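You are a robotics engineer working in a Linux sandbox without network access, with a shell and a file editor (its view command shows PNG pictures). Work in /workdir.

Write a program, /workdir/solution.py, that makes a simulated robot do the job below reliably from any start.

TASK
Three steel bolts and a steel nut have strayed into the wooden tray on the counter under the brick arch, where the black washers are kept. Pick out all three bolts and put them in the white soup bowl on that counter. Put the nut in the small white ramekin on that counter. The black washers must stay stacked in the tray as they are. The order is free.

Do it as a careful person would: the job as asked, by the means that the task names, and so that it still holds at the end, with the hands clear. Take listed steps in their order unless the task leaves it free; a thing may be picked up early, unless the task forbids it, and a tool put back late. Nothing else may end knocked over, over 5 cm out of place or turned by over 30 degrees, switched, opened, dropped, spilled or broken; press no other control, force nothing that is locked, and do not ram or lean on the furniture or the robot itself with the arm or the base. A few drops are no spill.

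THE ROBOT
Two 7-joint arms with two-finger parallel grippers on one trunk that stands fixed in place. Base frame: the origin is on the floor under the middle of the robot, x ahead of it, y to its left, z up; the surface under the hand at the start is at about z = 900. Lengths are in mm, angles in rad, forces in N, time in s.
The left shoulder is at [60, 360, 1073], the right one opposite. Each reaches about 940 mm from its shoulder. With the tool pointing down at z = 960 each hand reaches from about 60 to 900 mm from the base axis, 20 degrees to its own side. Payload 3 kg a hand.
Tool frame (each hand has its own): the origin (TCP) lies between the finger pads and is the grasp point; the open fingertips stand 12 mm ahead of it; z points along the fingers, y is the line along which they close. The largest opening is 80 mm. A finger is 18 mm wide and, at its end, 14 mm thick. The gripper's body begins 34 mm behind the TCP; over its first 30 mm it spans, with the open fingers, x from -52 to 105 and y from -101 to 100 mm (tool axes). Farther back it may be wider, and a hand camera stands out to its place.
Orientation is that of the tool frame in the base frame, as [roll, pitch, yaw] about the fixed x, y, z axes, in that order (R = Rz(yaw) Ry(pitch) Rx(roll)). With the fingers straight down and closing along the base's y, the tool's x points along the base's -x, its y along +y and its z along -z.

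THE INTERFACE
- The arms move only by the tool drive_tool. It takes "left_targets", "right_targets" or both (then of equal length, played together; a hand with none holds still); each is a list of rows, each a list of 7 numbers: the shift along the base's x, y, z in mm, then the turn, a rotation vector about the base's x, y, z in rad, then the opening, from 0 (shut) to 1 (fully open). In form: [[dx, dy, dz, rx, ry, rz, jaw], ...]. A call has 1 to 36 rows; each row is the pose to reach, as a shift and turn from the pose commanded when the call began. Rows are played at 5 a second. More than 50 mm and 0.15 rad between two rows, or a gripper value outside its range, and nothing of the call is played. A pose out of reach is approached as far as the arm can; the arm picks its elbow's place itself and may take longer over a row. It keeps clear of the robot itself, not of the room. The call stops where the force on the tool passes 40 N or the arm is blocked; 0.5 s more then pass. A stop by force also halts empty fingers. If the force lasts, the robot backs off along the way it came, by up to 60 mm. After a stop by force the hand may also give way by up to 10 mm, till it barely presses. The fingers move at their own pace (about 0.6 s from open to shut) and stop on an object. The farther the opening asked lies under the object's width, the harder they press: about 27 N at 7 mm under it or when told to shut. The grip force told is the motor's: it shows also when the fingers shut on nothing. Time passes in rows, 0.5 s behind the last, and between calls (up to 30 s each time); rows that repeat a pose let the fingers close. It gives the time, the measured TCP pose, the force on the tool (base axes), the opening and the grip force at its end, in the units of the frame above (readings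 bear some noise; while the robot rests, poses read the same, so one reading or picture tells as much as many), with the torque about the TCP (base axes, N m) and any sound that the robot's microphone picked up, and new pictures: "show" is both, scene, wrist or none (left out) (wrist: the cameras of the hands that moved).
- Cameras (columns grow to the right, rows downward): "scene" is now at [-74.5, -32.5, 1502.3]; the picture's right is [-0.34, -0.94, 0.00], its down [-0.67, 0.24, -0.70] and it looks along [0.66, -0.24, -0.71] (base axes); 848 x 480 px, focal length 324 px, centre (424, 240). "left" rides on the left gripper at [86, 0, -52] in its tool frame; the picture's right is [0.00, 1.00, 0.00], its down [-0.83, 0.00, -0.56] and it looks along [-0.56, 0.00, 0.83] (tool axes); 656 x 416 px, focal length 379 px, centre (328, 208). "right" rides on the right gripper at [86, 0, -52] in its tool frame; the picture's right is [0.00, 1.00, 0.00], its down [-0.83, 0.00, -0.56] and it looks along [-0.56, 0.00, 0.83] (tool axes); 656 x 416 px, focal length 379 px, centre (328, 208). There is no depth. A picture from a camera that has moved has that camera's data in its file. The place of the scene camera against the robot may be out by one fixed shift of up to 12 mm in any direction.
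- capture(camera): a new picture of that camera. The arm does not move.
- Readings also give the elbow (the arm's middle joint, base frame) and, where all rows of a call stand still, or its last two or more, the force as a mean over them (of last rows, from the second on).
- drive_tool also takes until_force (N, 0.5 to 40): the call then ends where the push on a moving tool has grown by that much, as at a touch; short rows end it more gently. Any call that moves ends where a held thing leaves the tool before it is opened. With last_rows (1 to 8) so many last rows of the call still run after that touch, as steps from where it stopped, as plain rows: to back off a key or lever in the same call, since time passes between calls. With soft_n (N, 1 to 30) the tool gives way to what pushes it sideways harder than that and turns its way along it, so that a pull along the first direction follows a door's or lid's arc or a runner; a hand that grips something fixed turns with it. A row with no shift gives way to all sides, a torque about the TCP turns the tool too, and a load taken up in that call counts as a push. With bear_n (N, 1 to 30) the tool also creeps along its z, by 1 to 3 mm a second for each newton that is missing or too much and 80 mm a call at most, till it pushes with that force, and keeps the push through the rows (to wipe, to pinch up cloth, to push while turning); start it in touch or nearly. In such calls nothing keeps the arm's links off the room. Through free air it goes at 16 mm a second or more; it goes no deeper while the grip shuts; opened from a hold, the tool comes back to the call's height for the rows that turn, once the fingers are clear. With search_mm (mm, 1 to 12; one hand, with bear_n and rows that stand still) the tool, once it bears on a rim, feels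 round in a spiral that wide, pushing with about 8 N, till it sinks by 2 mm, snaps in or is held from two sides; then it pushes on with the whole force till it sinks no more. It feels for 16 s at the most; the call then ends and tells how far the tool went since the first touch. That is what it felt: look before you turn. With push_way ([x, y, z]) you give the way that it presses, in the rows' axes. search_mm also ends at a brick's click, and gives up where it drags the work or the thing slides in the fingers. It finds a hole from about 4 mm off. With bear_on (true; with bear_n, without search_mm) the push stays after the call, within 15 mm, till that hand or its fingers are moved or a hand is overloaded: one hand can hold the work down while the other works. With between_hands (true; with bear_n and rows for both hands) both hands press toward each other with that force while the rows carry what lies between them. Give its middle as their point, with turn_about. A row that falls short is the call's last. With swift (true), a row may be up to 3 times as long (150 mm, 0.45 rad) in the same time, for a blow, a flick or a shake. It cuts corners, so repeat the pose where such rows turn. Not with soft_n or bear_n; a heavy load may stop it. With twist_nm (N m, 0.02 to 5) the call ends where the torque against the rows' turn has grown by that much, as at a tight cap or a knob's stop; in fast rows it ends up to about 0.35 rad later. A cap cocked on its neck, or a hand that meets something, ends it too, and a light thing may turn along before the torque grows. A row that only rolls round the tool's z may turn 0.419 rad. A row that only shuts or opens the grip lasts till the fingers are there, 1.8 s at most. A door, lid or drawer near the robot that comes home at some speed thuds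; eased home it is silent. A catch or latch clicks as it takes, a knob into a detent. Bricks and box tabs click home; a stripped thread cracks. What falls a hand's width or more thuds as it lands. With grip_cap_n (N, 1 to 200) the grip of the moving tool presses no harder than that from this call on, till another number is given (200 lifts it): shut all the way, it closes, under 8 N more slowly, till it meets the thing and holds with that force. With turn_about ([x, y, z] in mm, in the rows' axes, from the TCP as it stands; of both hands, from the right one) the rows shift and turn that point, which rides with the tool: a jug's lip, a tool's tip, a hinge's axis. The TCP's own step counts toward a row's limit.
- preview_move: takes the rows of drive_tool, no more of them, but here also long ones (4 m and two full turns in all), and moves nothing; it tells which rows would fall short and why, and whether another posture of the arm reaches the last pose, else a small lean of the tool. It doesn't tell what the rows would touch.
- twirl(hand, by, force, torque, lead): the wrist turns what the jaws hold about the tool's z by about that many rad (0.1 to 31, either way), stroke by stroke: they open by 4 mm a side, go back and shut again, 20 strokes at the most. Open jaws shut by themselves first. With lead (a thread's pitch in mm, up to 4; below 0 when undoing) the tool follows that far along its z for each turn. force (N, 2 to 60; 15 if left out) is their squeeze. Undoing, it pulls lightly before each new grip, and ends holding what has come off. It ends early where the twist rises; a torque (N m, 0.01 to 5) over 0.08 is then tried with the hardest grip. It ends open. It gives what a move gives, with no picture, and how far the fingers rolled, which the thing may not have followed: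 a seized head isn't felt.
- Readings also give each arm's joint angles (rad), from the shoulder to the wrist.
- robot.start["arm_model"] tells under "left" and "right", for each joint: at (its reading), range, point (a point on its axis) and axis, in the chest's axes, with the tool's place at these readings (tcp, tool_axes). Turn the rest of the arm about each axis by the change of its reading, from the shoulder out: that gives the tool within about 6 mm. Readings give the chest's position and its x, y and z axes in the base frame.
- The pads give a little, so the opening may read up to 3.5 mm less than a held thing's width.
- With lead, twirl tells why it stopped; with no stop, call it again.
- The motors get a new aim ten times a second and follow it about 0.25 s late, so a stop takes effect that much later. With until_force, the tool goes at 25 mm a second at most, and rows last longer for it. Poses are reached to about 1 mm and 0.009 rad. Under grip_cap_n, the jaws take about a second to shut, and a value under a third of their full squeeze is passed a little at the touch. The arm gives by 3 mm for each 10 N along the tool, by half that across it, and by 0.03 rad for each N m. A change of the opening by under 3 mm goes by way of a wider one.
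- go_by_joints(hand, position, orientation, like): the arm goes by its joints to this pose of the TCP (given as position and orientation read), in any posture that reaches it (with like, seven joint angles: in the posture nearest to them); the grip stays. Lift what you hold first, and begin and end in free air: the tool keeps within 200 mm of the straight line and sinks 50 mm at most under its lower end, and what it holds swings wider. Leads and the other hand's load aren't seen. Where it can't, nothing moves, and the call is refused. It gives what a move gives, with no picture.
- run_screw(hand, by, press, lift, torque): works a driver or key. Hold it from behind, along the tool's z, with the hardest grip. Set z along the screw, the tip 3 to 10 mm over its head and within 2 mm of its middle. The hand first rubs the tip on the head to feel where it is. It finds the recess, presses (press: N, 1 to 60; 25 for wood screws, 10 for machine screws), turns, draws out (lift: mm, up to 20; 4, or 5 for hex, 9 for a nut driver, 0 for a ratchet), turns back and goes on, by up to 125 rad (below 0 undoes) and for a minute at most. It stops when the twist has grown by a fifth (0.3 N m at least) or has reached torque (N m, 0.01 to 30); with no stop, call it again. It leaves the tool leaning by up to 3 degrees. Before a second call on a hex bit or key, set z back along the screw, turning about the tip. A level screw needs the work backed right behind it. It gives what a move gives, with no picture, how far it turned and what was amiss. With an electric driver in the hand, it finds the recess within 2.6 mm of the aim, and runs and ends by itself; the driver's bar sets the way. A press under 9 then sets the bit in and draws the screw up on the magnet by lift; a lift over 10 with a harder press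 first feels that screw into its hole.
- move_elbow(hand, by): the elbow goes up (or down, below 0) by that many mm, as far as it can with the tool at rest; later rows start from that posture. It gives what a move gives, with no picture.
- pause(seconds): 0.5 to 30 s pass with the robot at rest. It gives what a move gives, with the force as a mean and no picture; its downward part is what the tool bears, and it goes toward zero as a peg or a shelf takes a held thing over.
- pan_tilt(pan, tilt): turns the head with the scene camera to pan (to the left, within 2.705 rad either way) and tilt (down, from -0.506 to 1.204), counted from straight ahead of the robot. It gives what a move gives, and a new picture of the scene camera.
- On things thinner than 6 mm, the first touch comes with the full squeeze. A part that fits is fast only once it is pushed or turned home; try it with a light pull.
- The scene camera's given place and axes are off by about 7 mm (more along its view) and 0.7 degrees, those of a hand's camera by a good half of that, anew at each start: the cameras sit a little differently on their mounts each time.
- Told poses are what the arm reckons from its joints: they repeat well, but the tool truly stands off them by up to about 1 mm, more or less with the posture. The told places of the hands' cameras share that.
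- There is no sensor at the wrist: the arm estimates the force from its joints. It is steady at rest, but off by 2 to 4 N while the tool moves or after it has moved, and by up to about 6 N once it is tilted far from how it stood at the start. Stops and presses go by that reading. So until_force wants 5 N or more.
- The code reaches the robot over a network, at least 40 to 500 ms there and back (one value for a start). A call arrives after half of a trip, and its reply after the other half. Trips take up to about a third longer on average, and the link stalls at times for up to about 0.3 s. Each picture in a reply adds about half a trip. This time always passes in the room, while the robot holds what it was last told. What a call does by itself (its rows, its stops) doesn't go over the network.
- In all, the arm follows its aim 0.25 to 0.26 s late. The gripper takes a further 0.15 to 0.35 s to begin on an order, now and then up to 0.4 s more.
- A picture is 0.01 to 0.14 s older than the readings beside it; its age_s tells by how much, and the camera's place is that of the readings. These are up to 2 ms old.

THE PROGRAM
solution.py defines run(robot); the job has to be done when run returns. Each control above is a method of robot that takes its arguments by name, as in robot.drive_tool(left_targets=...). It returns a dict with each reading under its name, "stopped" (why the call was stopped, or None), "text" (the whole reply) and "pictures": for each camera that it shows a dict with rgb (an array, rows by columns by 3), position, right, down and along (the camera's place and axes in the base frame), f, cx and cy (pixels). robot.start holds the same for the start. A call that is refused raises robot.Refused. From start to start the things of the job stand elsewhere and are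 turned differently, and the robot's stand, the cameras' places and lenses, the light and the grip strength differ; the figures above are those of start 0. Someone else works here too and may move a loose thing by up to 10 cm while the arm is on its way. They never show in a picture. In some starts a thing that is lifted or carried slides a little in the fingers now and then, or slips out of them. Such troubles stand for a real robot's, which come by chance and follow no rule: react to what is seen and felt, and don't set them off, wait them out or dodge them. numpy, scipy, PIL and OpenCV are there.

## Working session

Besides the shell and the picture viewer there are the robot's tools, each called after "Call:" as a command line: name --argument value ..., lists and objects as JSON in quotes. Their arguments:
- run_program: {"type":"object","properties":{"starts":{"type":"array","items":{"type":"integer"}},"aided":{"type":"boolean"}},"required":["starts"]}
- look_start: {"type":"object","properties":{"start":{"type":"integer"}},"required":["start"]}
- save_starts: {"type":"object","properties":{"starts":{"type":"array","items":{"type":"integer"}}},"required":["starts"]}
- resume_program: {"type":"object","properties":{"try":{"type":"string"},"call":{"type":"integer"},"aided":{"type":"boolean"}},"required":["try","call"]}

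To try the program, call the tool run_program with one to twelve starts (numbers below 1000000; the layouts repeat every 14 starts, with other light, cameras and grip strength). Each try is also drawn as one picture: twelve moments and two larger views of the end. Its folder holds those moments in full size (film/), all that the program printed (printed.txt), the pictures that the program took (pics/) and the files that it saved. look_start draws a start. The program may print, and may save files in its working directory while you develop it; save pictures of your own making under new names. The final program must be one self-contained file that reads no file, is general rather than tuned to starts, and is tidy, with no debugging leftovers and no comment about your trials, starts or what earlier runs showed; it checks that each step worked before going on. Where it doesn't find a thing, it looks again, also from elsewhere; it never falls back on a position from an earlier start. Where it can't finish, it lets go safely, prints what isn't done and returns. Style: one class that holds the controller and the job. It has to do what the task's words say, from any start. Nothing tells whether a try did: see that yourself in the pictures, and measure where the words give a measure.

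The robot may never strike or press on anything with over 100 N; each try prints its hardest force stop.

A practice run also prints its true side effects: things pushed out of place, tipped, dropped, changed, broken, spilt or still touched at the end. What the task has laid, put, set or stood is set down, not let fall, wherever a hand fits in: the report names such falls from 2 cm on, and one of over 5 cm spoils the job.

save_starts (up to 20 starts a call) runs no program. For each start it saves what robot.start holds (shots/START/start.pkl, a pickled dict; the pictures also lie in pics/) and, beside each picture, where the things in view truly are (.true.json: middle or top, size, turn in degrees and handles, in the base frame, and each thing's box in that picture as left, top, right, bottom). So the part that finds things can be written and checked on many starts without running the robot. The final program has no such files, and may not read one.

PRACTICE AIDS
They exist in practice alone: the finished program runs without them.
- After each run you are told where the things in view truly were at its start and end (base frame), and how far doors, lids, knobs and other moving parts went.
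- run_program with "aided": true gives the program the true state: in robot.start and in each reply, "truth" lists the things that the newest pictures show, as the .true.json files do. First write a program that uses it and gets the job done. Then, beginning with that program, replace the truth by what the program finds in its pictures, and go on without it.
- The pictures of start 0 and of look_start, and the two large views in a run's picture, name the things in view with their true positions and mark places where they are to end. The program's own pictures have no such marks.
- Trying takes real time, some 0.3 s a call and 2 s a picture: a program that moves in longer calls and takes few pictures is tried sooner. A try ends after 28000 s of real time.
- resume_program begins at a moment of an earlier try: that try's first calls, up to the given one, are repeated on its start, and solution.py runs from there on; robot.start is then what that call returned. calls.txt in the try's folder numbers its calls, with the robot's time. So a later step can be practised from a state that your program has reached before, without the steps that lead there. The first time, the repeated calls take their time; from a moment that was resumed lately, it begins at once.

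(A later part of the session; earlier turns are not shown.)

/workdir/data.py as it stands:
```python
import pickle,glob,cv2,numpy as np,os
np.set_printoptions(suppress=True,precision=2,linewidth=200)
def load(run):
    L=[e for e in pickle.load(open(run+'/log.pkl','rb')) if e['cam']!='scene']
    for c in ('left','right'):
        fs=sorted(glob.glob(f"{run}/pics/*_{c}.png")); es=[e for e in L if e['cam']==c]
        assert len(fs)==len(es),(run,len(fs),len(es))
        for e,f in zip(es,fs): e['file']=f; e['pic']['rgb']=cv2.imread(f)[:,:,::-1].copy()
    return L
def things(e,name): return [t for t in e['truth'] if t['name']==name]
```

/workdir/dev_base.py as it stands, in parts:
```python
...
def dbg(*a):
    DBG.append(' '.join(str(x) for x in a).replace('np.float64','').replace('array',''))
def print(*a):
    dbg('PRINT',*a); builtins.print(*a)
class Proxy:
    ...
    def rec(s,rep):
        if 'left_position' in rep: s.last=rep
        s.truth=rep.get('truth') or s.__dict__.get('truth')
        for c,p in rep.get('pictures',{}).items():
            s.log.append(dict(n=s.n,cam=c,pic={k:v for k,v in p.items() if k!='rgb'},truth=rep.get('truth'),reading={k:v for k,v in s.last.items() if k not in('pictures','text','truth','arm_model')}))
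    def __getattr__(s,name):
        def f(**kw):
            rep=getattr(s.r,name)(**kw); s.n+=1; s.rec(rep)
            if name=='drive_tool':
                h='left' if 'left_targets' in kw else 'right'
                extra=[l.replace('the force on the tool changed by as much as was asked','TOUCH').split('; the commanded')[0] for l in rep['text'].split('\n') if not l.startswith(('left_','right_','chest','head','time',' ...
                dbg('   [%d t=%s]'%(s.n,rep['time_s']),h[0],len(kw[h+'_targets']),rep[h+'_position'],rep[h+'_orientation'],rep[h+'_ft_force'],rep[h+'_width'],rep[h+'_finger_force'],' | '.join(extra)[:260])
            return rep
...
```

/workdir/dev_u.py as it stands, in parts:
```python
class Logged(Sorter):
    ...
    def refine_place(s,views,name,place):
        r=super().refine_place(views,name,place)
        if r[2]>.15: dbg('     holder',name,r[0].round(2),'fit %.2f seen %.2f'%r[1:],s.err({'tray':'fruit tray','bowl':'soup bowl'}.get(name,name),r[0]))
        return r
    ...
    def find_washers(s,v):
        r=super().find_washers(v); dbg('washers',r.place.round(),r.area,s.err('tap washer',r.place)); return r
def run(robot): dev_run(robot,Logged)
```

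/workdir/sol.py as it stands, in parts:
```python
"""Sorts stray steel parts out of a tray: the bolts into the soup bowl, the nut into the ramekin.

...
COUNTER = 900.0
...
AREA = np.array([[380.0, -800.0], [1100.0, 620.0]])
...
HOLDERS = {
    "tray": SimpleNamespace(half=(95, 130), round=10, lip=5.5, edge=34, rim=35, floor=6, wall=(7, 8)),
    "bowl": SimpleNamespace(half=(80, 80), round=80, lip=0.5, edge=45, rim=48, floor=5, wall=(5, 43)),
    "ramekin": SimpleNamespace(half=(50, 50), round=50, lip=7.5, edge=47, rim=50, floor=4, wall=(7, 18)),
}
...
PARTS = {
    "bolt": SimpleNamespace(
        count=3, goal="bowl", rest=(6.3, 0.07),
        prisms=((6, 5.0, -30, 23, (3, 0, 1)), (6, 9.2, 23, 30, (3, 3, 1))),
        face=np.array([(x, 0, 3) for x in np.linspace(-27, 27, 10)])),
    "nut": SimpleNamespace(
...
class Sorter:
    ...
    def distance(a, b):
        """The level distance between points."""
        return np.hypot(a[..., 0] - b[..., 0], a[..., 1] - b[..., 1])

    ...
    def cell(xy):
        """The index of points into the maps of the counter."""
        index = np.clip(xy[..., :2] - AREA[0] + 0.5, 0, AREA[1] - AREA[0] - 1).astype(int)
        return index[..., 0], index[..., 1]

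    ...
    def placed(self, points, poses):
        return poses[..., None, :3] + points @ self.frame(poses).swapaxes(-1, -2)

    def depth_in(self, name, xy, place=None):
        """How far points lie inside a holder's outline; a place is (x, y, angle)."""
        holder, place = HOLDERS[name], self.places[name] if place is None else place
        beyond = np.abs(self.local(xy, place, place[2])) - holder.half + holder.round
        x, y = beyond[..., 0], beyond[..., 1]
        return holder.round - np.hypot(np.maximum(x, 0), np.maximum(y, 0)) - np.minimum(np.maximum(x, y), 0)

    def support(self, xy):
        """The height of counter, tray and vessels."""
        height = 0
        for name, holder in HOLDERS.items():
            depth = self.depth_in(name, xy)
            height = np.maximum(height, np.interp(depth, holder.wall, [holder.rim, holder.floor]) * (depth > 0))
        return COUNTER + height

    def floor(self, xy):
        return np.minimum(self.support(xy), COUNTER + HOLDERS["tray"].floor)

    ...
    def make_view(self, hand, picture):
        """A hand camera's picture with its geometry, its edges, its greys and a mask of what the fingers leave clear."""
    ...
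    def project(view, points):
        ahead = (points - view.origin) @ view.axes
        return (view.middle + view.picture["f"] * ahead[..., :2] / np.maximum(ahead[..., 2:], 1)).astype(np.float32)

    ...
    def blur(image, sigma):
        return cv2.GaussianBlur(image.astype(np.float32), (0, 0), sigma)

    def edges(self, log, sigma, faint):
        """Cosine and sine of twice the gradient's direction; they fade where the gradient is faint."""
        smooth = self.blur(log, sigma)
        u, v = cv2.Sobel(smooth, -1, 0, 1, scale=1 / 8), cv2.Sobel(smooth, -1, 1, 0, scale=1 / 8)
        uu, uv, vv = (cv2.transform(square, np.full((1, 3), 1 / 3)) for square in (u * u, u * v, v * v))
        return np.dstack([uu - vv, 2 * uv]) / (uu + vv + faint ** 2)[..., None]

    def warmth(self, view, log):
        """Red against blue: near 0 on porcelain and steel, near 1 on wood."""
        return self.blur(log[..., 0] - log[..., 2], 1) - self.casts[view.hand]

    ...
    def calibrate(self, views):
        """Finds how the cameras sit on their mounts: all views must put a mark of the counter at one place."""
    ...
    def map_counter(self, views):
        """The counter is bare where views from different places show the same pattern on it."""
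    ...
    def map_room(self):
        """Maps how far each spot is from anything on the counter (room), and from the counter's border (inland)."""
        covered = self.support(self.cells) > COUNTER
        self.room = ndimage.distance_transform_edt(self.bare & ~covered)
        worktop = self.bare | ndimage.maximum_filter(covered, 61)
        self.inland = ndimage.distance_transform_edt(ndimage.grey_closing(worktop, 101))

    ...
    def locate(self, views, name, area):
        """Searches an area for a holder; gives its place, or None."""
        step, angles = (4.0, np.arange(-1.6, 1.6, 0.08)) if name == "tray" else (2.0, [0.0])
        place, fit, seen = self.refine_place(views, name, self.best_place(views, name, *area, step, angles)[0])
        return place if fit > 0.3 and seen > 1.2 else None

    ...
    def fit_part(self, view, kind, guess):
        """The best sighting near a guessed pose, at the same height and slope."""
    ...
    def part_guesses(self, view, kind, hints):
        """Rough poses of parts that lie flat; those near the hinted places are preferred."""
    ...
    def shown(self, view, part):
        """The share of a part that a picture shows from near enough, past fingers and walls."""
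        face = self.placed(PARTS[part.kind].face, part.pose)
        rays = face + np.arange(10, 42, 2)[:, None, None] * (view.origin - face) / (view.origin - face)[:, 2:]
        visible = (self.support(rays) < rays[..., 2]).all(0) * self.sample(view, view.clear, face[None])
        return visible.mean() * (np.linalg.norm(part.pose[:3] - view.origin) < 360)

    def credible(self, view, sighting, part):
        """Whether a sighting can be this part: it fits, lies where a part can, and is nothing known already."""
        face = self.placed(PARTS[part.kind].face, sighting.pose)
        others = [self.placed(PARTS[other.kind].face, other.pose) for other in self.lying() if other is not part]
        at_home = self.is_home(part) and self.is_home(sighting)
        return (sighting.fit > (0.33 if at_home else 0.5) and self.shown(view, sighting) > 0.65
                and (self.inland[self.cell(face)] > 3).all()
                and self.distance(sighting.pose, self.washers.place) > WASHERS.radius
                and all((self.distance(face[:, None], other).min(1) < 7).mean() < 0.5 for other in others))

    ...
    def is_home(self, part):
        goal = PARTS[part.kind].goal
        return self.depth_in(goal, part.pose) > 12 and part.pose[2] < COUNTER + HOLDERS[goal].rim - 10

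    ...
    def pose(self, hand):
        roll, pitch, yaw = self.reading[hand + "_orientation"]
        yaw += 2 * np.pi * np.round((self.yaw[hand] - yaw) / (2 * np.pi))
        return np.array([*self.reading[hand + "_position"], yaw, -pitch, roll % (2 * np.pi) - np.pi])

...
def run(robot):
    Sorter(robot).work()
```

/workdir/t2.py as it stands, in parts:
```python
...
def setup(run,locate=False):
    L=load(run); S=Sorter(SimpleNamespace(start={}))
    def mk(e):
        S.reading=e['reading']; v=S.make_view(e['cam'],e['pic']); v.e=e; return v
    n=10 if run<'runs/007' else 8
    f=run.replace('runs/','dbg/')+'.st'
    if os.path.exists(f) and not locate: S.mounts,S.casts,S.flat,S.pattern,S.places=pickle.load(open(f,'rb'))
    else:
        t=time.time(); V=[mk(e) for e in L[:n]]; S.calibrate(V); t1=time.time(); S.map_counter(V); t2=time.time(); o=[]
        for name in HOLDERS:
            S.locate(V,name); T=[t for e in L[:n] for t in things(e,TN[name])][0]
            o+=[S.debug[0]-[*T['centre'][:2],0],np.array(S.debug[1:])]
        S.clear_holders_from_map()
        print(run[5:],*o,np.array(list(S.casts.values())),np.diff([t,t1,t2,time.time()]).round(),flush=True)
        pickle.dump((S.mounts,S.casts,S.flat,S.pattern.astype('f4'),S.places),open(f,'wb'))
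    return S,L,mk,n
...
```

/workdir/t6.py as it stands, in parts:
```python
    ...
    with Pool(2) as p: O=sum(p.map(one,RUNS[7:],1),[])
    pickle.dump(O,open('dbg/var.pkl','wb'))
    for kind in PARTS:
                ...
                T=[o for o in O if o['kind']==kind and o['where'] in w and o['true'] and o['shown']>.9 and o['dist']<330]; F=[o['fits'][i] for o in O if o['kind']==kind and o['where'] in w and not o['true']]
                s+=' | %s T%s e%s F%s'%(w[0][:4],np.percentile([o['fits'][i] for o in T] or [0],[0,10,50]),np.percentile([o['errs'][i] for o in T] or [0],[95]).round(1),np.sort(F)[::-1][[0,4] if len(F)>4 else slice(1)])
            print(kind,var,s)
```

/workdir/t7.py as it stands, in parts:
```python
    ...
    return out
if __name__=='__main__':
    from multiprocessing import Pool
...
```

View /workdir/dbg/m.png

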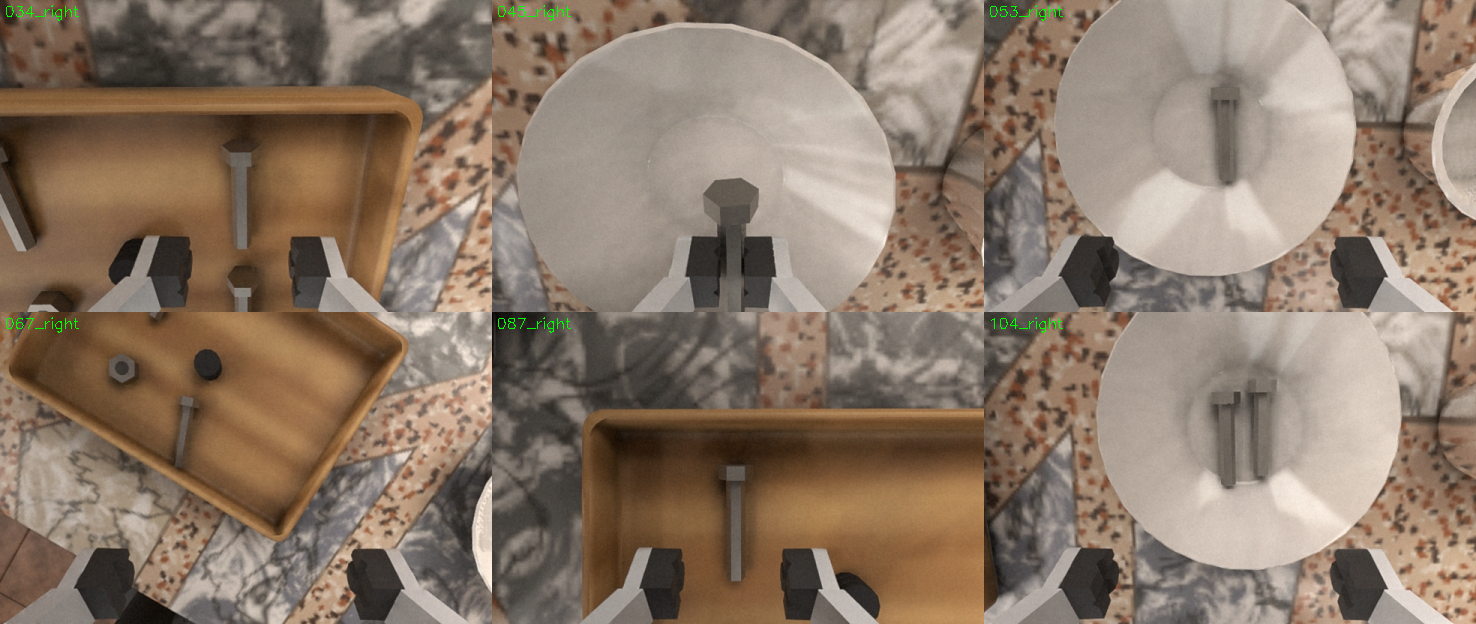

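```bash
cd /workdir && cat > u.py <<'E'
import sys,time
from data import *
exec(open('sol.py').read())
class Off(Sorter):
    def holding(self,hand): return 4<self.reading[hand+'_width']<70 and self.reading[hand+'_finger_force']>10
TN={'tray':'fruit tray','bowl':'soup bowl','ramekin':'ramekin'}
def setup(run):
    L=load(run); S=Off(SimpleNamespace(start={}))
    def mk(e):
        S.reading=e['reading']; v=S.make_view(e['cam'],e['pic']); v.e=e; return v
    n=10 if run<'runs/007' else 8 if run<'runs/008' else 12
    f=run.replace('runs/','dbg/')+'.s2'
    if os.path.exists(f):
        S.mounts,S.casts,b,S.places=pickle.load(open(f,'rb')); S.bare=np.unpackbits(b).reshape(720,1420)>0
    else:
        V=[mk(e) for e in L[:n]]; S.calibrate(V); S.map_counter(V); S.places={name:S.locate(V,name,AREA) for name in HOLDERS}
        pickle.dump((S.mounts,S.casts,np.packbits(S.bare),S.places),open(f,'wb'))
    S.map_room(); S.washers=SimpleNamespace(place=S.places['tray'][:2],area=400)
    return S,L,mk,n
def save(f,im): cv2.imwrite('dbg/'+f,np.clip(im,0,255).astype('u1')[...,::-1] if im.ndim==3 else np.clip(im,0,255).astype('u1'))
def byfile(L,s): return next(e for e in L if s in e['file'].split('/')[-1])
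E
python3 - <<'E'
import os; os.chdir('/workdir')
from u import *
S,L,mk,n=setup('runs/008_start0'); R=[]
for f in ('070','053'):
    v=mk(byfile(L,f)); R.append(np.hstack([v.picture['rgb'],np.dstack([v.grey*255]*3),np.dstack([v.edges*127+128,v.grey*0+128])]).reshape(416,3,656,3)[:,:,100:580].reshape(416,-1,3))
    print(S.warmth(v,v.log)[200:330:10,328])
save('a.png',np.vstack(R))
E
```

```text
[0.01 0.09 0.15 0.13 0.14 0.17 0.24 0.24 0.25 0.45 0.45 0.73 0.76]
[ 0.05  0.05  0.05  0.05  0.02 -0.02 -0.03 -0.04 -0.03 -0.02 -0.01 -0.    0.  ]
```

View /workdir/dbg/a.png

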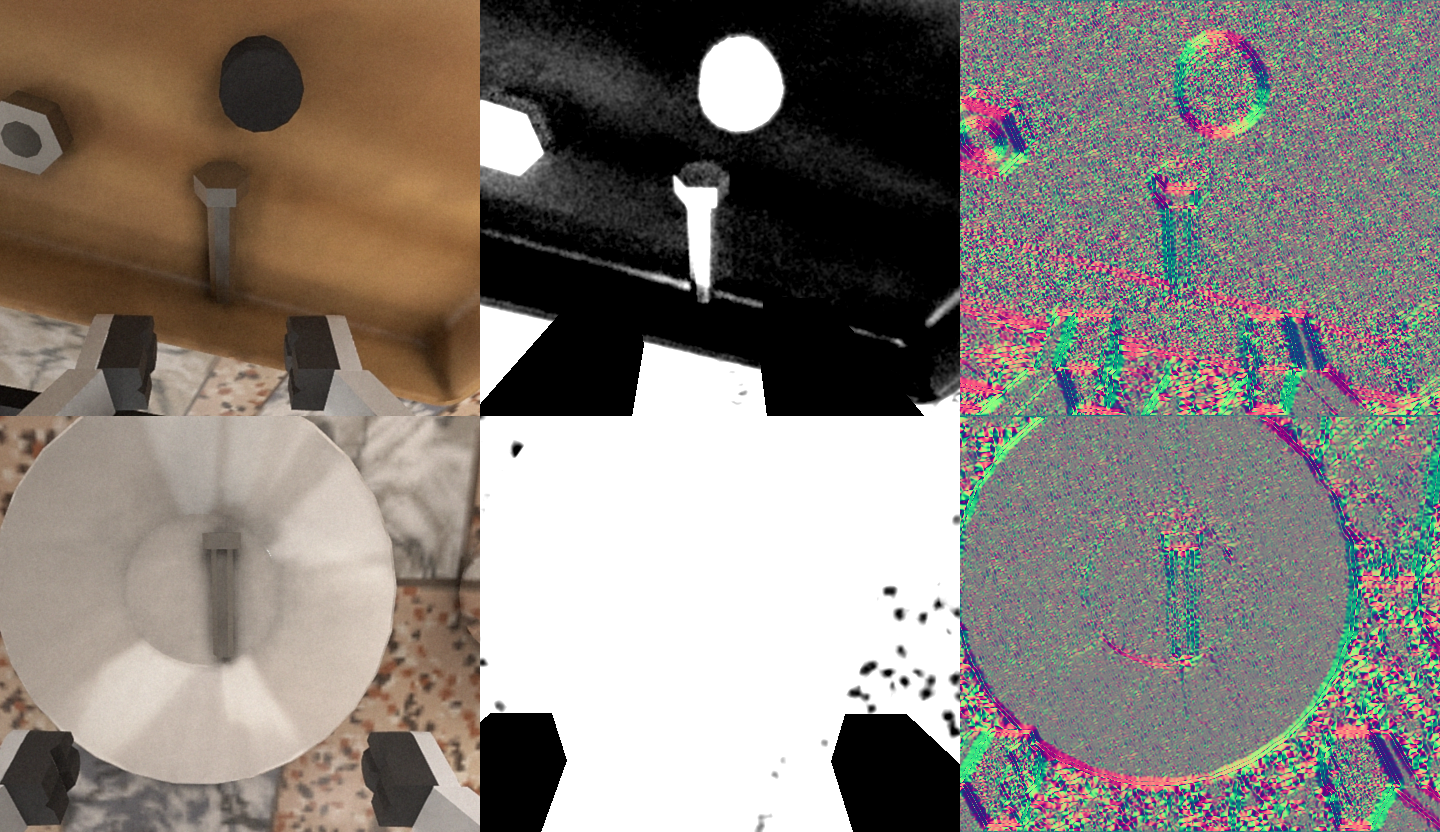

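```bash
cd /workdir && cat > t8.py <<'E'
from u import *
cv2.setNumThreads(1)
VAR=eval(open('var.txt').read())
def one(run):
    S,L,mk,n=setup(run); out=[]
    for k,e in enumerate(L):
        if k<n or e['pic']['position'][2]>1230: continue
        v=mk(e); C=[]
        if S.holding(e['cam']): continue
        for kind in PARTS:
            TT=things(e,kind)
            if not TT: continue
            for g in S.part_guesses(v,kind,[np.array(t['centre'])+[25,25,0] for t in TT]):
                d=S.fit_part(v,kind,g); face=S.placed(PARTS[kind].face,d.pose)
                if S.shown(v,d)<.65 or (S.inland[S.cell(face)]<=3).any(): continue
                T=[(S.distance(d.pose,np.array(t['centre'])),t) for t in e['truth'] if t['name'] in('bolt','nut','tap washer')]
                same=min([x for x in T if x[1]['name']==kind],key=lambda x:x[0],default=(999,None)); anyd=min([x[0] for x in T]+[999])
                if same[0]<6 and abs(same[1]['centre'][2]-d.pose[2])<2.5: lab=1
                elif anyd>42: lab=0
                else: continue
                where=([nm for nm in S.places if S.depth_in(nm,d.pose)>0]+['counter'])[0]
                if lab or d.fit>(.36 if where=='counter' else .15): C.append((d,dict(run=run,k=k,kind=kind,true=lab,c=d.pose[:3],tc=np.array(same[1]['centre']),shown=S.shown(v,d),dist=np.linalg.norm(d.pose[:3]-v.origin),where=where,fits=[],errs=[])))
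            for t in TT:
                c=np.array(t['centre']); p=SimpleNamespace(kind=kind,pose=np.array([*c,np.radians(t['yaw']),PARTS[kind].rest[1],0]))
                M=sorted([x for x in C if x[1]['true'] and x[1]['kind']==kind and S.distance(x[1]['tc'],c)<1],key=lambda x:-x[0].fit)
                C=[x for x in C if not any(x is m for m in M[1:])]
                if abs(c[2]-S.floor(c)-PARTS[kind].rest[0])<2.5 and S.shown(v,p)>.9 and not M: print('MISS',run,k,kind,c,[nm for nm in S.places if S.depth_in(nm,c)>0],round(np.linalg.norm(c-v.origin)),S.inland[S.cell(c)])
        for ref,top,faint,hp in VAR if C else []:
            sc=np.clip(ref/(v.origin[2]-900),1,top); v.edges=S.edges(v.log-S.blur(v.log,hp*sc),sc,faint/sc)
            for d,o in C:
                r=S.fit_part(v,d.kind,d.pose); o['fits'].append(r.fit); o['errs'].append(S.distance(r.pose,o['tc']) if o['true'] else 0)
        out+=[o for d,o in C]
    return out
if __name__=='__main__':
    from multiprocessing import Pool
    with Pool(2) as p: O=sum(p.map(one,sorted(glob.glob('runs/00[78]_*')),1),[])
    pickle.dump(O,open('dbg/var.pkl','wb'))
    for kind in PARTS:
        for i,var in enumerate(VAR):
            s=''
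            for w in (('tray',),('counter',),('bowl','ramekin')):
                T=[o for o in O if o['kind']==kind and o['where'] in w and o['true'] and o['shown']>.9]; F=[o['fits'][i] for o in O if o['kind']==kind and o['where'] in w and not o['true']]
                s+=' | %s T%s e%s F%s'%(w[0][:4],np.percentile([o['fits'][i] for o in T] or [0],[0,10,50]),np.percentile([o['errs'][i] for o in T] or [0],[95]).round(1),np.sort(F)[::-1][[0,4] if len(F)>4 else slice(1)])
            print(kind,var,s)
E
echo "[(220,1,.008,3),(220,2,.008,3),(220,2,.005,3),(180,1.5,.006,3),(260,2,.005,2)]" > var.txt
time OMP_NUM_THREADS=1 python3 t8.py
```

```text
bolt (220, 1, 0.008, 3)  | tray T[0.44 0.68 0.79] e[2.7] F[0.36 0.27] | coun T[0.57 0.64 0.72] e[2.3] F[0.51 0.47] | bowl T[0.48 0.54 0.72] e[3.6] F[0.27]
bolt (220, 2, 0.008, 3)  | tray T[0.46 0.71 0.79] e[2.8] F[0.36 0.31] | coun T[0.57 0.67 0.73] e[2.4] F[0.55 0.49] | bowl T[0.48 0.55 0.72] e[3.7] F[0.31]
bolt (220, 2, 0.005, 3)  | tray T[0.47 0.73 0.8 ] e[2.8] F[0.39 0.34] | coun T[0.59 0.68 0.74] e[2.3] F[0.56 0.52] | bowl T[0.53 0.58 0.73] e[3.7] F[0.36]
bolt (180, 1.5, 0.006, 3)  | tray T[0.46 0.7  0.8 ] e[2.7] F[0.38 0.29] | coun T[0.59 0.67 0.74] e[2.4] F[0.53 0.49] | bowl T[0.51 0.56 0.73] e[3.5] F[0.29]
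bolt (260, 2, 0.005, 2)  | tray T[0.46 0.71 0.78] e[2.7] F[0.41 0.33] | coun T[0.58 0.67 0.73] e[2.4] F[0.55 0.5 ] | bowl T[0.5  0.57 0.73] e[3.7] F[0.33]
nut (220, 1, 0.008, 3)  | tray T[0.74 0.86 0.9 ] e[3.9] F[] | coun T[0.54 0.63 0.72] e[2.4] F[0.49 0.46] | bowl T[0.63 0.73 0.93] e[1.3] F[0.33 0.28]
nut (220, 2, 0.008, 3)  | tray T[0.8  0.87 0.91] e[4.] F[] | coun T[0.54 0.63 0.72] e[2.4] F[0.53 0.49] | bowl T[0.63 0.73 0.94] e[1.4] F[0.34 0.3 ]
nut (220, 2, 0.005, 3)  | tray T[0.8  0.87 0.92] e[3.9] F[] | coun T[0.57 0.66 0.73] e[2.5] F[0.55 0.52] | bowl T[0.65 0.75 0.94] e[1.3] F[0.39 0.35]
nut (180, 1.5, 0.006, 3)  | tray T[0.78 0.86 0.91] e[3.9] F[] | coun T[0.56 0.65 0.73] e[2.4] F[0.52 0.48] | bowl T[0.64 0.75 0.94] e[1.4] F[0.37 0.32]
nut (260, 2, 0.005, 2)  | tray T[0.78 0.87 0.91] e[3.9] F[] | coun T[0.54 0.62 0.71] e[2.5] F[0.53 0.5 ] | bowl T[0.63 0.73 0.94] e[1.3] F[0.38 0.32]
real	6m11.010s
user	12m3.259s
sys	0m7.564s
```

```bash
cd /workdir && python3 - <<'E'
s=open('sol.py').read()
old=s[s.index("        at_home = self.is_home(part) and"):s.index("                and (self.inland[self.cell(face)] > 3).all()")]
s=s.replace(old,'''        needed = (0.42 + 0.1 * (self.support(sighting.pose) == COUNTER) - 0.1 * (self.distance(sighting.pose, part.pose) < 6)
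                  + 0.13 * any(self.distance(sighting.pose, failed) < 20 for failed in part.failed_grips))
        return (sighting.fit > needed and self.shown(view, sighting) > 0.65
''')
s=s.replace('''        """Whether a sighting can be this part: it fits, lies where a part can, and is nothing known already."""''','''        """Whether a sighting can be this part: it fits, lies where a part can, and is nothing known already.

        It must fit better on the patterned counter and where a grip has failed, less well where the part is expected.
        """''')
open('sol.py','w').write(s)
E
cat > t9.py <<'E'
from u import *
ims=[]
for run in sorted(glob.glob('runs/007_*')):
    S,L,mk,n=setup(run); seen={}
    for k,e in enumerate(L):
        if k<n or e['pic']['position'][2]>1230: continue
        v=None
        for kind in PARTS:
            for t in things(e,kind):
                c=np.array(t['centre'])
                if abs(c[2]-S.floor(c)-PARTS[kind].rest[0])>2.5 and c[2]<955:
                    v=v or mk(e); p=S.project(v,c)
                    if 30<p[0]<626 and 30<p[1]<340: seen.setdefault((kind,*c),[]).append((k,t['yaw'],t['tilt'],v))
    for key,l in seen.items():
        print(run,key,[x[0] for x in l],l[0][1:3])
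        v=l[min(1,len(l)-1)][3]; c=np.array(key[1:]); r=int(379*55/np.linalg.norm(c-v.origin))
        ims.append(cv2.resize(cv2.getRectSubPix(v.picture['rgb'],(2*r,2*r),tuple(map(float,S.project(v,c)))),(280,280)))
while len(ims)%5: ims.append(ims[0]*0)
save('a.png',np.vstack([np.hstack(ims[i:i+5]) for i in range(0,len(ims),5)]))
E
python3 t9.py | sed 's/np.float64//g'; cat sol.py dev_base.py dev_u.py > solution.py
```

```text
runs/007_start10 ('nut', (675.0), (-44.0), (910.0)) [26, 27, 28] (88.0, 90)
runs/007_start11 ('bolt', (676.0), (72.0), (927.0)) [11, 12, 13] (-161.0, 28)
runs/007_start11 ('bolt', (677.0), (72.0), (927.0)) [15, 16, 17, 18, 21, 26, 27, 28] (-161.0, 28)
runs/007_start11 ('nut', (710.0), (16.0), (940.0)) [26, 27, 28] (128.0, 0)
runs/007_start13 ('nut', (743.0), (18.0), (916.0)) [16, 17, 18, 19, 24] (67.0, 90)
runs/007_start14 ('bolt', (660.0), (172.0), (934.0)) [12, 13, 14] (180.0, 71)
runs/007_start15 ('bolt', (721.0), (37.0), (929.0)) [11, 12, 13] (-156.0, 32)
runs/007_start15 ('bolt', (721.0), (38.0), (928.0)) [23] (-155.0, 32)
runs/007_start18 ('bolt', (716.0), (51.0), (931.0)) [11, 12, 13, 16, 18] (166.0, 38)
runs/007_start18 ('bolt', (716.0), (51.0), (930.0)) [25, 26, 27, 28] (166.0, 38)
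```

View /workdir/dbg/a.png

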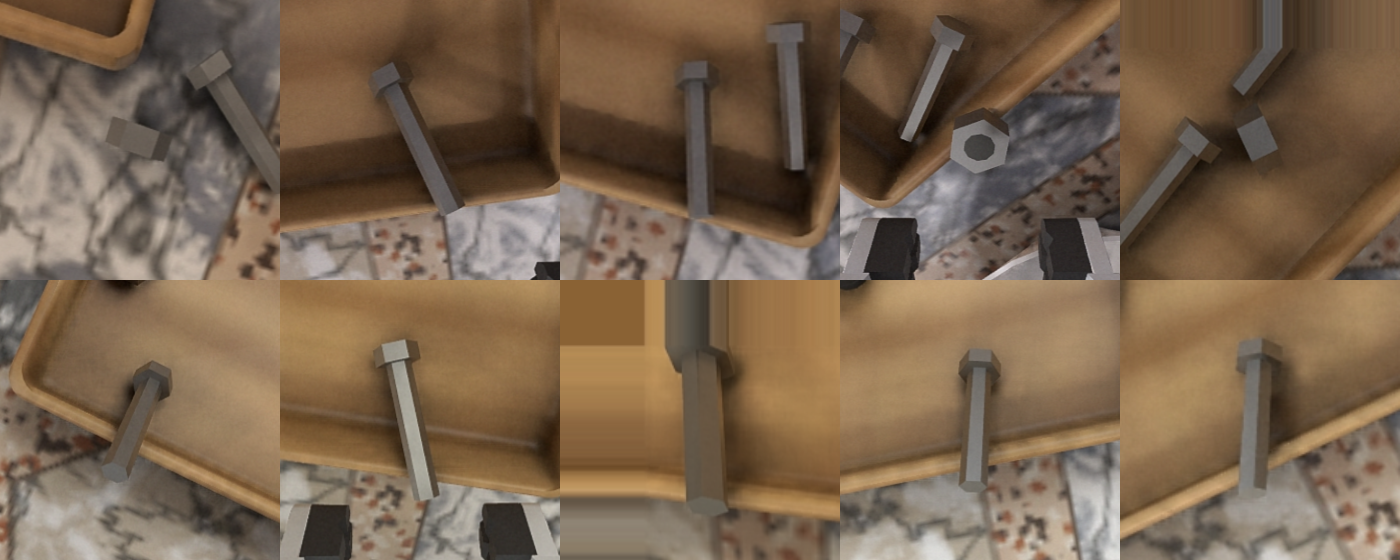

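Call:
run_program --starts '[29,30,31,32,34,35,36,37]' --aided true

```text
start 29: the program ran to its end; ended at 275 s after 121 calls; force stops 0; side effects: none; picture: runs/009_start29/film.png
truly, at the start (base frame, mm): bolt middle [832.0, 155.0, 912.0], turned 180.0 degrees; soup bowl middle [878.0, -280.0, 924.0], turned 24.0 degrees; bolt middle [752.0, 35.0, 912.0], turned 180.0 degrees; bolt middle [832.0, 35.0, 912.0], turned 180.0 degrees; nut middle [752.0, 155.0, 911.0], turned 180.0 degrees; ramekin middle [807.0, -481.0, 925.0], turned 60.0 degrees; tap washer middle [792.0, 95.0, 909.0], turned 180.0 degrees; tap washer middle [792.0, 95.0, 915.0], turned 180.0 degrees; tap washer middle [792.0, 95.0, 921.0], turned 180.0 degrees; fruit tray middle [792.0, 95.0, 917.0], turned 180.0 degrees; batter jug middle [709.0, 402.0, 955.0], turned 150.0 degrees
truly, at the end (base frame, mm): bolt middle [873.0, -279.0, 911.0], turned -177.0 degrees; soup bowl middle [878.0, -280.0, 924.0], turned 24.0 degrees; bolt middle [876.0, -261.0, 911.0], turned -176.0 degrees; bolt middle [877.0, -295.0, 911.0], turned 175.0 degrees; ramekin middle [807.0, -481.0, 925.0], turned 60.0 degrees; tap washer middle [792.0, 95.0, 921.0], turned 180.0 degrees; batter jug middle [709.0, 402.0, 955.0], turned 150.0 degrees
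truly, parts that move: wafer iron switch turns from -11 (shut) to 11 (open) degrees: -11 at the start, -11 to -11 on the way, -11 at the end; wafer iron lid turns from 0 (shut) to 92 (open) degrees: -0 at the start, -0 to -0 on the way, -0 at the end; blender dial turns from 0 (shut) to 100 (open) degrees: 0 at the start, 0 to 0 on the way, 0 at the end; air fryer heat knob turns from 0 (shut) to 150 (open) degrees: 0 at the start, 0 to 0 on the way, 0 at the end; air fryer basket slides from 0 (shut) to 160 (open) mm: 0 at the start, 0 to 0 on the way, 0 at the end; air fryer timer turns from 0 (shut) to 240 (open) degrees: 0 at the start, 0 to 0 on the way, 0 at the end
Done: the bolts and the nut are in their vessels.

start 30: the program ran to its end; ended at 240 s after 123 calls; force stops 0; side effects: none; picture: runs/009_start30/film.png
truly, at the start (base frame, mm): bolt middle [782.0, 255.0, 912.0], turned 180.0 degrees; soup bowl middle [789.0, -87.0, 924.0], turned -104.0 degrees; bolt middle [702.0, 135.0, 912.0], turned 180.0 degrees; bolt middle [782.0, 135.0, 912.0], turned 180.0 degrees; nut middle [702.0, 255.0, 911.0], turned 180.0 degrees; ramekin middle [730.0, -296.0, 925.0], turned 91.0 degrees; tap washer middle [742.0, 195.0, 909.0], turned 180.0 degrees; tap washer middle [742.0, 195.0, 915.0], turned 180.0 degrees; tap washer middle [742.0, 195.0, 921.0], turned 180.0 degrees; batter jug middle [659.0, 502.0, 955.0], turned 150.0 degrees; fruit tray middle [742.0, 195.0, 917.0], turned 180.0 degrees
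truly, at the end (base frame, mm): bolt middle [783.0, -89.0, 911.0], turned 152.0 degrees; soup bowl middle [789.0, -87.0, 924.0], turned -104.0 degrees; bolt middle [775.0, -104.0, 911.0], turned 146.0 degrees; bolt middle [796.0, -80.0, 911.0], turned 156.0 degrees; nut middle [728.0, -297.0, 909.0], turned 166.0 degrees; ramekin middle [730.0, -296.0, 925.0], turned 91.0 degrees; tap washer middle [742.0, 195.0, 921.0], turned 180.0 degrees; batter jug middle [659.0, 502.0, 955.0], turned 150.0 degrees; air fryer heat knob middle [880.0, -713.0, 1135.0], turned to 0.0 degrees (shut 0.0, open 150.0); air fryer timer middle [850.0, -779.0, 1135.0], turned to 0.0 degrees (shut 0.0, open 240.0)
truly, parts that move: wafer iron switch turns from -11 (shut) to 11 (open) degrees: -11 at the start, -11 to -11 on the way, -11 at the end; wafer iron lid turns from 0 (shut) to 92 (open) degrees: -0 at the start, -0 to -0 on the way, -0 at the end; blender dial turns from 0 (shut) to 100 (open) degrees: 0 at the start, 0 to 0 on the way, 0 at the end; air fryer heat knob turns from 0 (shut) to 150 (open) degrees: 0 at the start, 0 to 0 on the way, 0 at the end; air fryer timer turns from 0 (shut) to 240 (open) degrees: 0 at the start, 0 to 0 on the way, 0 at the end
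The bolt does not lie as planned for; starting over.
Done: the bolts and the nut are in their vessels.

start 31: the program ran to its end; ended at 361 s after 148 calls; force stops 6, the hardest at 63 N; side effects: none; picture: runs/009_start31/film.png
truly, at the start (base frame, mm): bolt middle [782.0, 205.0, 912.0], turned 180.0 degrees; soup bowl middle [645.0, -167.0, 924.0], turned -129.0 degrees; bolt middle [702.0, 85.0, 912.0], turned 180.0 degrees; bolt middle [782.0, 85.0, 912.0], turned 180.0 degrees; nut middle [702.0, 205.0, 911.0], turned 180.0 degrees; ramekin middle [641.0, -364.0, 925.0], turned 74.0 degrees; tap washer middle [742.0, 145.0, 909.0], turned 180.0 degrees; tap washer middle [742.0, 145.0, 915.0], turned 180.0 degrees; tap washer middle [742.0, 145.0, 921.0], turned 180.0 degrees; batter jug middle [659.0, 452.0, 955.0], turned 150.0 degrees; fruit tray middle [742.0, 145.0, 917.0], turned 180.0 degrees; wafer iron switch middle [860.0, 382.0, 927.0], turned to -11.0 degrees (shut -11.0, open 11.0); wafer iron lid middle [986.0, 370.0, 977.0], turned to -0.0 degrees (shut 0.0, open 92.0); blender dial middle [920.0, -493.0, 987.0], turned to 0.0 degrees (shut 0.0, open 100.0)
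truly, at the end (base frame, mm): bolt middle [644.0, -155.0, 911.0], turned -179.0 degrees; soup bowl middle [645.0, -167.0, 924.0], turned -129.0 degrees; bolt middle [708.0, 114.0, 912.0], turned -175.0 degrees; bolt middle [782.0, 85.0, 912.0], turned 180.0 degrees; nut middle [638.0, -365.0, 909.0], turned 151.0 degrees; ramekin middle [641.0, -364.0, 925.0], turned 74.0 degrees; tap washer middle [742.0, 145.0, 909.0], turned 180.0 degrees; tap washer middle [742.0, 145.0, 915.0], turned 180.0 degrees; tap washer middle [742.0, 145.0, 921.0], turned 180.0 degrees; fruit tray middle [742.0, 145.0, 917.0], turned 180.0 degrees; floury clay dish middle [1010.0, 10.0, 912.0], turned 180.0 degrees; wafer iron lid middle [986.0, 370.0, 977.0], turned to -0.0 degrees (shut 0.0, open 92.0); wafer iron middle [990.0, 370.0, 930.0], turned -90.0 degrees; batter jug middle [659.0, 452.0, 955.0], turned 150.0 degrees; air fryer heat knob middle [880.0, -763.0, 1135.0], turned to 0.0 degrees (shut 0.0, open 150.0)
truly, parts that move: wafer iron switch turns from -11 (shut) to 11 (open) degrees: -11 at the start, -11 to -11 on the way, -11 at the end; wafer iron lid turns from 0 (shut) to 92 (open) degrees: -0 at the start, -0 to -0 on the way, -0 at the end; blender dial turns from 0 (shut) to 100 (open) degrees: 0 at the start, 0 to 0 on the way, 0 at the end; air fryer heat knob turns from 0 (shut) to 150 (open) degrees: 0 at the start, 0 to 0 on the way, 0 at the end; air fryer timer turns from 0 (shut) to 240 (open) degrees: 0 at the start, 0 to 0 on the way, 0 at the end
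The bolt does not lie as planned for; starting over.
Not done: a bolt is not in the bowl; a bolt was not seen in the bowl.

start 32: the program ran to its end; ended at 266 s after 106 calls; force stops 0; side effects: none; picture: runs/009_start32/film.png
truly, at the start (base frame, mm): bolt middle [832.0, 155.0, 912.0], turned 180.0 degrees; soup bowl middle [642.0, -182.0, 924.0], turned -89.0 degrees; bolt middle [752.0, 35.0, 912.0], turned 180.0 degrees; bolt middle [832.0, 35.0, 912.0], turned 180.0 degrees; nut middle [752.0, 155.0, 911.0], turned 180.0 degrees; ramekin middle [847.0, -207.0, 925.0], turned 12.0 degrees; tap washer middle [792.0, 95.0, 909.0], turned 180.0 degrees; tap washer middle [792.0, 95.0, 915.0], turned 180.0 degrees; tap washer middle [792.0, 95.0, 921.0], turned 180.0 degrees; batter jug middle [709.0, 402.0, 955.0], turned 150.0 degrees; fruit tray middle [792.0, 95.0, 917.0], turned 180.0 degrees
truly, at the end (base frame, mm): bolt middle [641.0, -182.0, 911.0], turned -166.0 degrees; soup bowl middle [642.0, -182.0, 924.0], turned -89.0 degrees; bolt middle [633.0, -168.0, 911.0], turned -159.0 degrees; bolt middle [641.0, -199.0, 911.0], turned -176.0 degrees; ramekin middle [847.0, -207.0, 925.0], turned 12.0 degrees; tap washer middle [792.0, 95.0, 921.0], turned 180.0 degrees; batter jug middle [709.0, 402.0, 955.0], turned 150.0 degrees
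truly, parts that move: wafer iron switch turns from -11 (shut) to 11 (open) degrees: -11 at the start, -11 to -11 on the way, -11 at the end; wafer iron lid turns from 0 (shut) to 92 (open) degrees: -0 at the start, -0 to -0 on the way, -0 at the end; blender dial turns from 0 (shut) to 100 (open) degrees: 0 at the start, 0 to 0 on the way, 0 at the end; air fryer heat knob turns from 0 (shut) to 150 (open) degrees: 0 at the start, 0 to 0 on the way, 0 at the end
The bolt does not lie as planned for; starting over.
Done: the bolts and the nut are in their vessels.

start 34: the program ran to its end; ended at 296 s after 120 calls; force stops 0; side effects: none; picture: runs/009_start34/film.png
truly, at the start (base frame, mm): bolt middle [782.0, 205.0, 912.0], turned 180.0 degrees; soup bowl middle [835.0, -199.0, 924.0], turned 89.0 degrees; bolt middle [702.0, 85.0, 912.0], turned 180.0 degrees; bolt middle [782.0, 85.0, 912.0], turned 180.0 degrees; nut middle [702.0, 205.0, 911.0], turned -180.0 degrees; ramekin middle [780.0, -382.0, 925.0], turned 89.0 degrees; tap washer middle [742.0, 145.0, 909.0], turned -180.0 degrees; tap washer middle [742.0, 145.0, 915.0], turned 180.0 degrees; tap washer middle [742.0, 145.0, 921.0], turned 180.0 degrees; batter jug middle [659.0, 452.0, 955.0], turned 150.0 degrees; fruit tray middle [742.0, 145.0, 917.0], turned -180.0 degrees; wafer iron switch middle [860.0, 382.0, 927.0], turned to -11.0 degrees (shut -11.0, open 11.0)
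truly, at the end (base frame, mm): bolt middle [837.0, -198.0, 911.0], turned -175.0 degrees; soup bowl middle [835.0, -199.0, 924.0], turned 89.0 degrees; bolt middle [832.0, -179.0, 911.0], turned -174.0 degrees; bolt middle [834.0, -213.0, 911.0], turned 176.0 degrees; ramekin middle [780.0, -382.0, 925.0], turned 89.0 degrees; tap washer middle [742.0, 145.0, 921.0], turned -180.0 degrees; batter jug middle [659.0, 452.0, 955.0], turned 150.0 degrees; air fryer heat knob middle [880.0, -762.0, 1135.0], turned to 0.0 degrees (shut 0.0, open 150.0)
truly, parts that move: wafer iron switch turns from -11 (shut) to 11 (open) degrees: -11 at the start, -11 to -11 on the way, -11 at the end; wafer iron lid turns from 0 (shut) to 92 (open) degrees: -0 at the start, -0 to -0 on the way, -0 at the end; blender dial turns from 0 (shut) to 100 (open) degrees: 0 at the start, 0 to 0 on the way, 0 at the end; air fryer heat knob turns from 0 (shut) to 150 (open) degrees: 0 at the start, 0 to 0 on the way, 0 at the end; air fryer timer turns from 0 (shut) to 240 (open) degrees: 0 at the start, 0 to 0 on the way, 0 at the end
Done: the bolts and the nut are in their vessels.

start 35: the program ran to its end; ended at 245 s after 113 calls; force stops 0; side effects: none; picture: runs/009_start35/film.png
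truly, at the start (base frame, mm): bolt middle [732.0, 155.0, 912.0], turned 180.0 degrees; soup bowl middle [705.0, -191.0, 924.0], turned 73.0 degrees; bolt middle [652.0, 35.0, 912.0], turned 180.0 degrees; bolt middle [732.0, 35.0, 912.0], turned 180.0 degrees; nut middle [652.0, 155.0, 911.0], turned 180.0 degrees; ramekin middle [695.0, -399.0, 925.0], turned 17.0 degrees; tap washer middle [692.0, 95.0, 909.0], turned 180.0 degrees; tap washer middle [692.0, 95.0, 915.0], turned 180.0 degrees; tap washer middle [692.0, 95.0, 921.0], turned 180.0 degrees; batter jug middle [609.0, 402.0, 955.0], turned 150.0 degrees; fruit tray middle [692.0, 95.0, 917.0], turned 180.0 degrees
truly, at the end (base frame, mm): bolt middle [702.0, -181.0, 918.0], turned 138.0 degrees; soup bowl middle [705.0, -191.0, 924.0], turned 73.0 degrees; bolt middle [705.0, -210.0, 911.0], turned -180.0 degrees; bolt middle [704.0, -189.0, 911.0], turned -176.0 degrees; nut middle [695.0, -400.0, 909.0], turned 150.0 degrees; ramekin middle [695.0, -399.0, 925.0], turned 17.0 degrees; tap washer middle [692.0, 95.0, 921.0], turned 180.0 degrees; batter jug middle [609.0, 402.0, 955.0], turned 150.0 degrees; air fryer heat knob middle [830.0, -813.0, 1135.0], turned to 0.0 degrees (shut 0.0, open 150.0); blender lid middle [950.0, -585.0, 1267.0], turned -118.0 degrees; blender dial middle [870.0, -543.0, 987.0], turned to 0.0 degrees (shut 0.0, open 100.0)
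truly, parts that move: wafer iron switch turns from -11 (shut) to 11 (open) degrees: -11 at the start, -11 to -11 on the way, -11 at the end; wafer iron lid turns from 0 (shut) to 92 (open) degrees: -0 at the start, -0 to -0 on the way, -0 at the end; scale pan slides from 0 (shut) to 20 (open) mm: 0 at the start, 0 to 0 on the way, 0 at the end; scale needle turns from 0 (shut) to 365 (open) degrees: 0 at the start, 0 to 0 on the way, 0 at the end; blender dial turns from 0 (shut) to 100 (open) degrees: 0 at the start, 0 to 0 on the way, 0 at the end; air fryer heat knob turns from 0 (shut) to 150 (open) degrees: 0 at the start, 0 to 0 on the way, 0 at the end
The bolt slipped out of the fingers.
Done: the bolts and the nut are in their vessels.

start 36: the program ran to its end; ended at 225 s after 104 calls; force stops 0; side effects: none; picture: runs/009_start36/film.png
truly, at the start (base frame, mm): bolt middle [732.0, 205.0, 912.0], turned 180.0 degrees; soup bowl middle [657.0, -87.0, 924.0], turned -4.0 degrees; bolt middle [652.0, 85.0, 912.0], turned 180.0 degrees; bolt middle [732.0, 85.0, 912.0], turned 180.0 degrees; nut middle [652.0, 205.0, 911.0], turned -180.0 degrees; ramekin middle [601.0, -291.0, 925.0], turned -64.0 degrees; tap washer middle [692.0, 145.0, 909.0], turned -180.0 degrees; tap washer middle [692.0, 145.0, 915.0], turned 180.0 degrees; tap washer middle [692.0, 145.0, 921.0], turned 180.0 degrees; batter jug middle [609.0, 452.0, 955.0], turned 150.0 degrees; wafer iron switch middle [810.0, 382.0, 927.0], turned to -11.0 degrees (shut -11.0, open 11.0); fruit tray middle [692.0, 145.0, 917.0], turned -180.0 degrees; wafer iron lid middle [936.0, 370.0, 977.0], turned to -0.0 degrees (shut 0.0, open 92.0)
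truly, at the end (base frame, mm): bolt middle [652.0, -86.0, 911.0], turned -180.0 degrees; soup bowl middle [657.0, -87.0, 924.0], turned -4.0 degrees; bolt middle [657.0, -102.0, 911.0], turned 175.0 degrees; bolt middle [656.0, -68.0, 911.0], turned -177.0 degrees; nut middle [600.0, -292.0, 909.0], turned 168.0 degrees; ramekin middle [601.0, -291.0, 925.0], turned -64.0 degrees; tap washer middle [692.0, 145.0, 921.0], turned -180.0 degrees; batter jug middle [609.0, 452.0, 955.0], turned 150.0 degrees; air fryer heat knob middle [830.0, -762.0, 1135.0], turned to 0.0 degrees (shut 0.0, open 150.0); air fryer timer middle [801.0, -828.0, 1135.0], turned to 0.0 degrees (shut 0.0, open 240.0); blender lid middle [950.0, -535.0, 1267.0], turned -118.0 degrees; blender dial middle [870.0, -492.0, 987.0], turned to 0.0 degrees (shut 0.0, open 100.0)
truly, parts that move: wafer iron switch turns from -11 (shut) to 11 (open) degrees: -11 at the start, -11 to -11 on the way, -11 at the end; wafer iron lid turns from 0 (shut) to 92 (open) degrees: -0 at the start, -0 to -0 on the way, -0 at the end; blender dial turns from 0 (shut) to 100 (open) degrees: 0 at the start, 0 to 0 on the way, 0 at the end; air fryer heat knob turns from 0 (shut) to 150 (open) degrees: 0 at the start, 0 to 0 on the way, 0 at the end; air fryer timer turns from 0 (shut) to 240 (open) degrees: 0 at the start, 0 to 0 on the way, 0 at the end
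The bolt does not lie as planned for; starting over.
Done: the bolts and the nut are in their vessels.

start 37: the program ran to its end; ended at 370 s after 156 calls; force stops 0; side effects: none; picture: runs/009_start37/film.png
truly, at the start (base frame, mm): bolt middle [832.0, 255.0, 912.0], turned 180.0 degrees; soup bowl middle [917.0, -191.0, 924.0], turned 141.0 degrees; bolt middle [752.0, 135.0, 912.0], turned 180.0 degrees; bolt middle [832.0, 135.0, 912.0], turned 180.0 degrees; nut middle [752.0, 255.0, 911.0], turned 180.0 degrees; ramekin middle [661.0, -327.0, 925.0], turned -33.0 degrees; tap washer middle [792.0, 195.0, 909.0], turned 180.0 degrees; tap washer middle [792.0, 195.0, 915.0], turned 180.0 degrees; tap washer middle [792.0, 195.0, 921.0], turned 180.0 degrees; batter jug middle [709.0, 502.0, 955.0], turned 150.0 degrees
truly, at the end (base frame, mm): bolt middle [912.0, -191.0, 911.0], turned -173.0 degrees; soup bowl middle [917.0, -191.0, 924.0], turned 141.0 degrees; bolt middle [915.0, -176.0, 911.0], turned -166.0 degrees; bolt middle [912.0, -207.0, 911.0], turned 179.0 degrees; nut middle [661.0, -326.0, 909.0], turned -176.0 degrees; ramekin middle [661.0, -327.0, 925.0], turned -33.0 degrees; tap washer middle [792.0, 195.0, 921.0], turned 180.0 degrees; batter jug middle [709.0, 502.0, 955.0], turned 150.0 degrees
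truly, parts that move: wafer iron switch turns from -11 (shut) to 11 (open) degrees: -11 at the start, -11 to -11 on the way, -11 at the end; wafer iron lid turns from 0 (shut) to 92 (open) degrees: -0 at the start, -0 to -0 on the way, -0 at the end; blender dial turns from 0 (shut) to 100 (open) degrees: 0 at the start, 0 to 0 on the way, 0 at the end
Done: the bolts and the nut are in their vessels.
```

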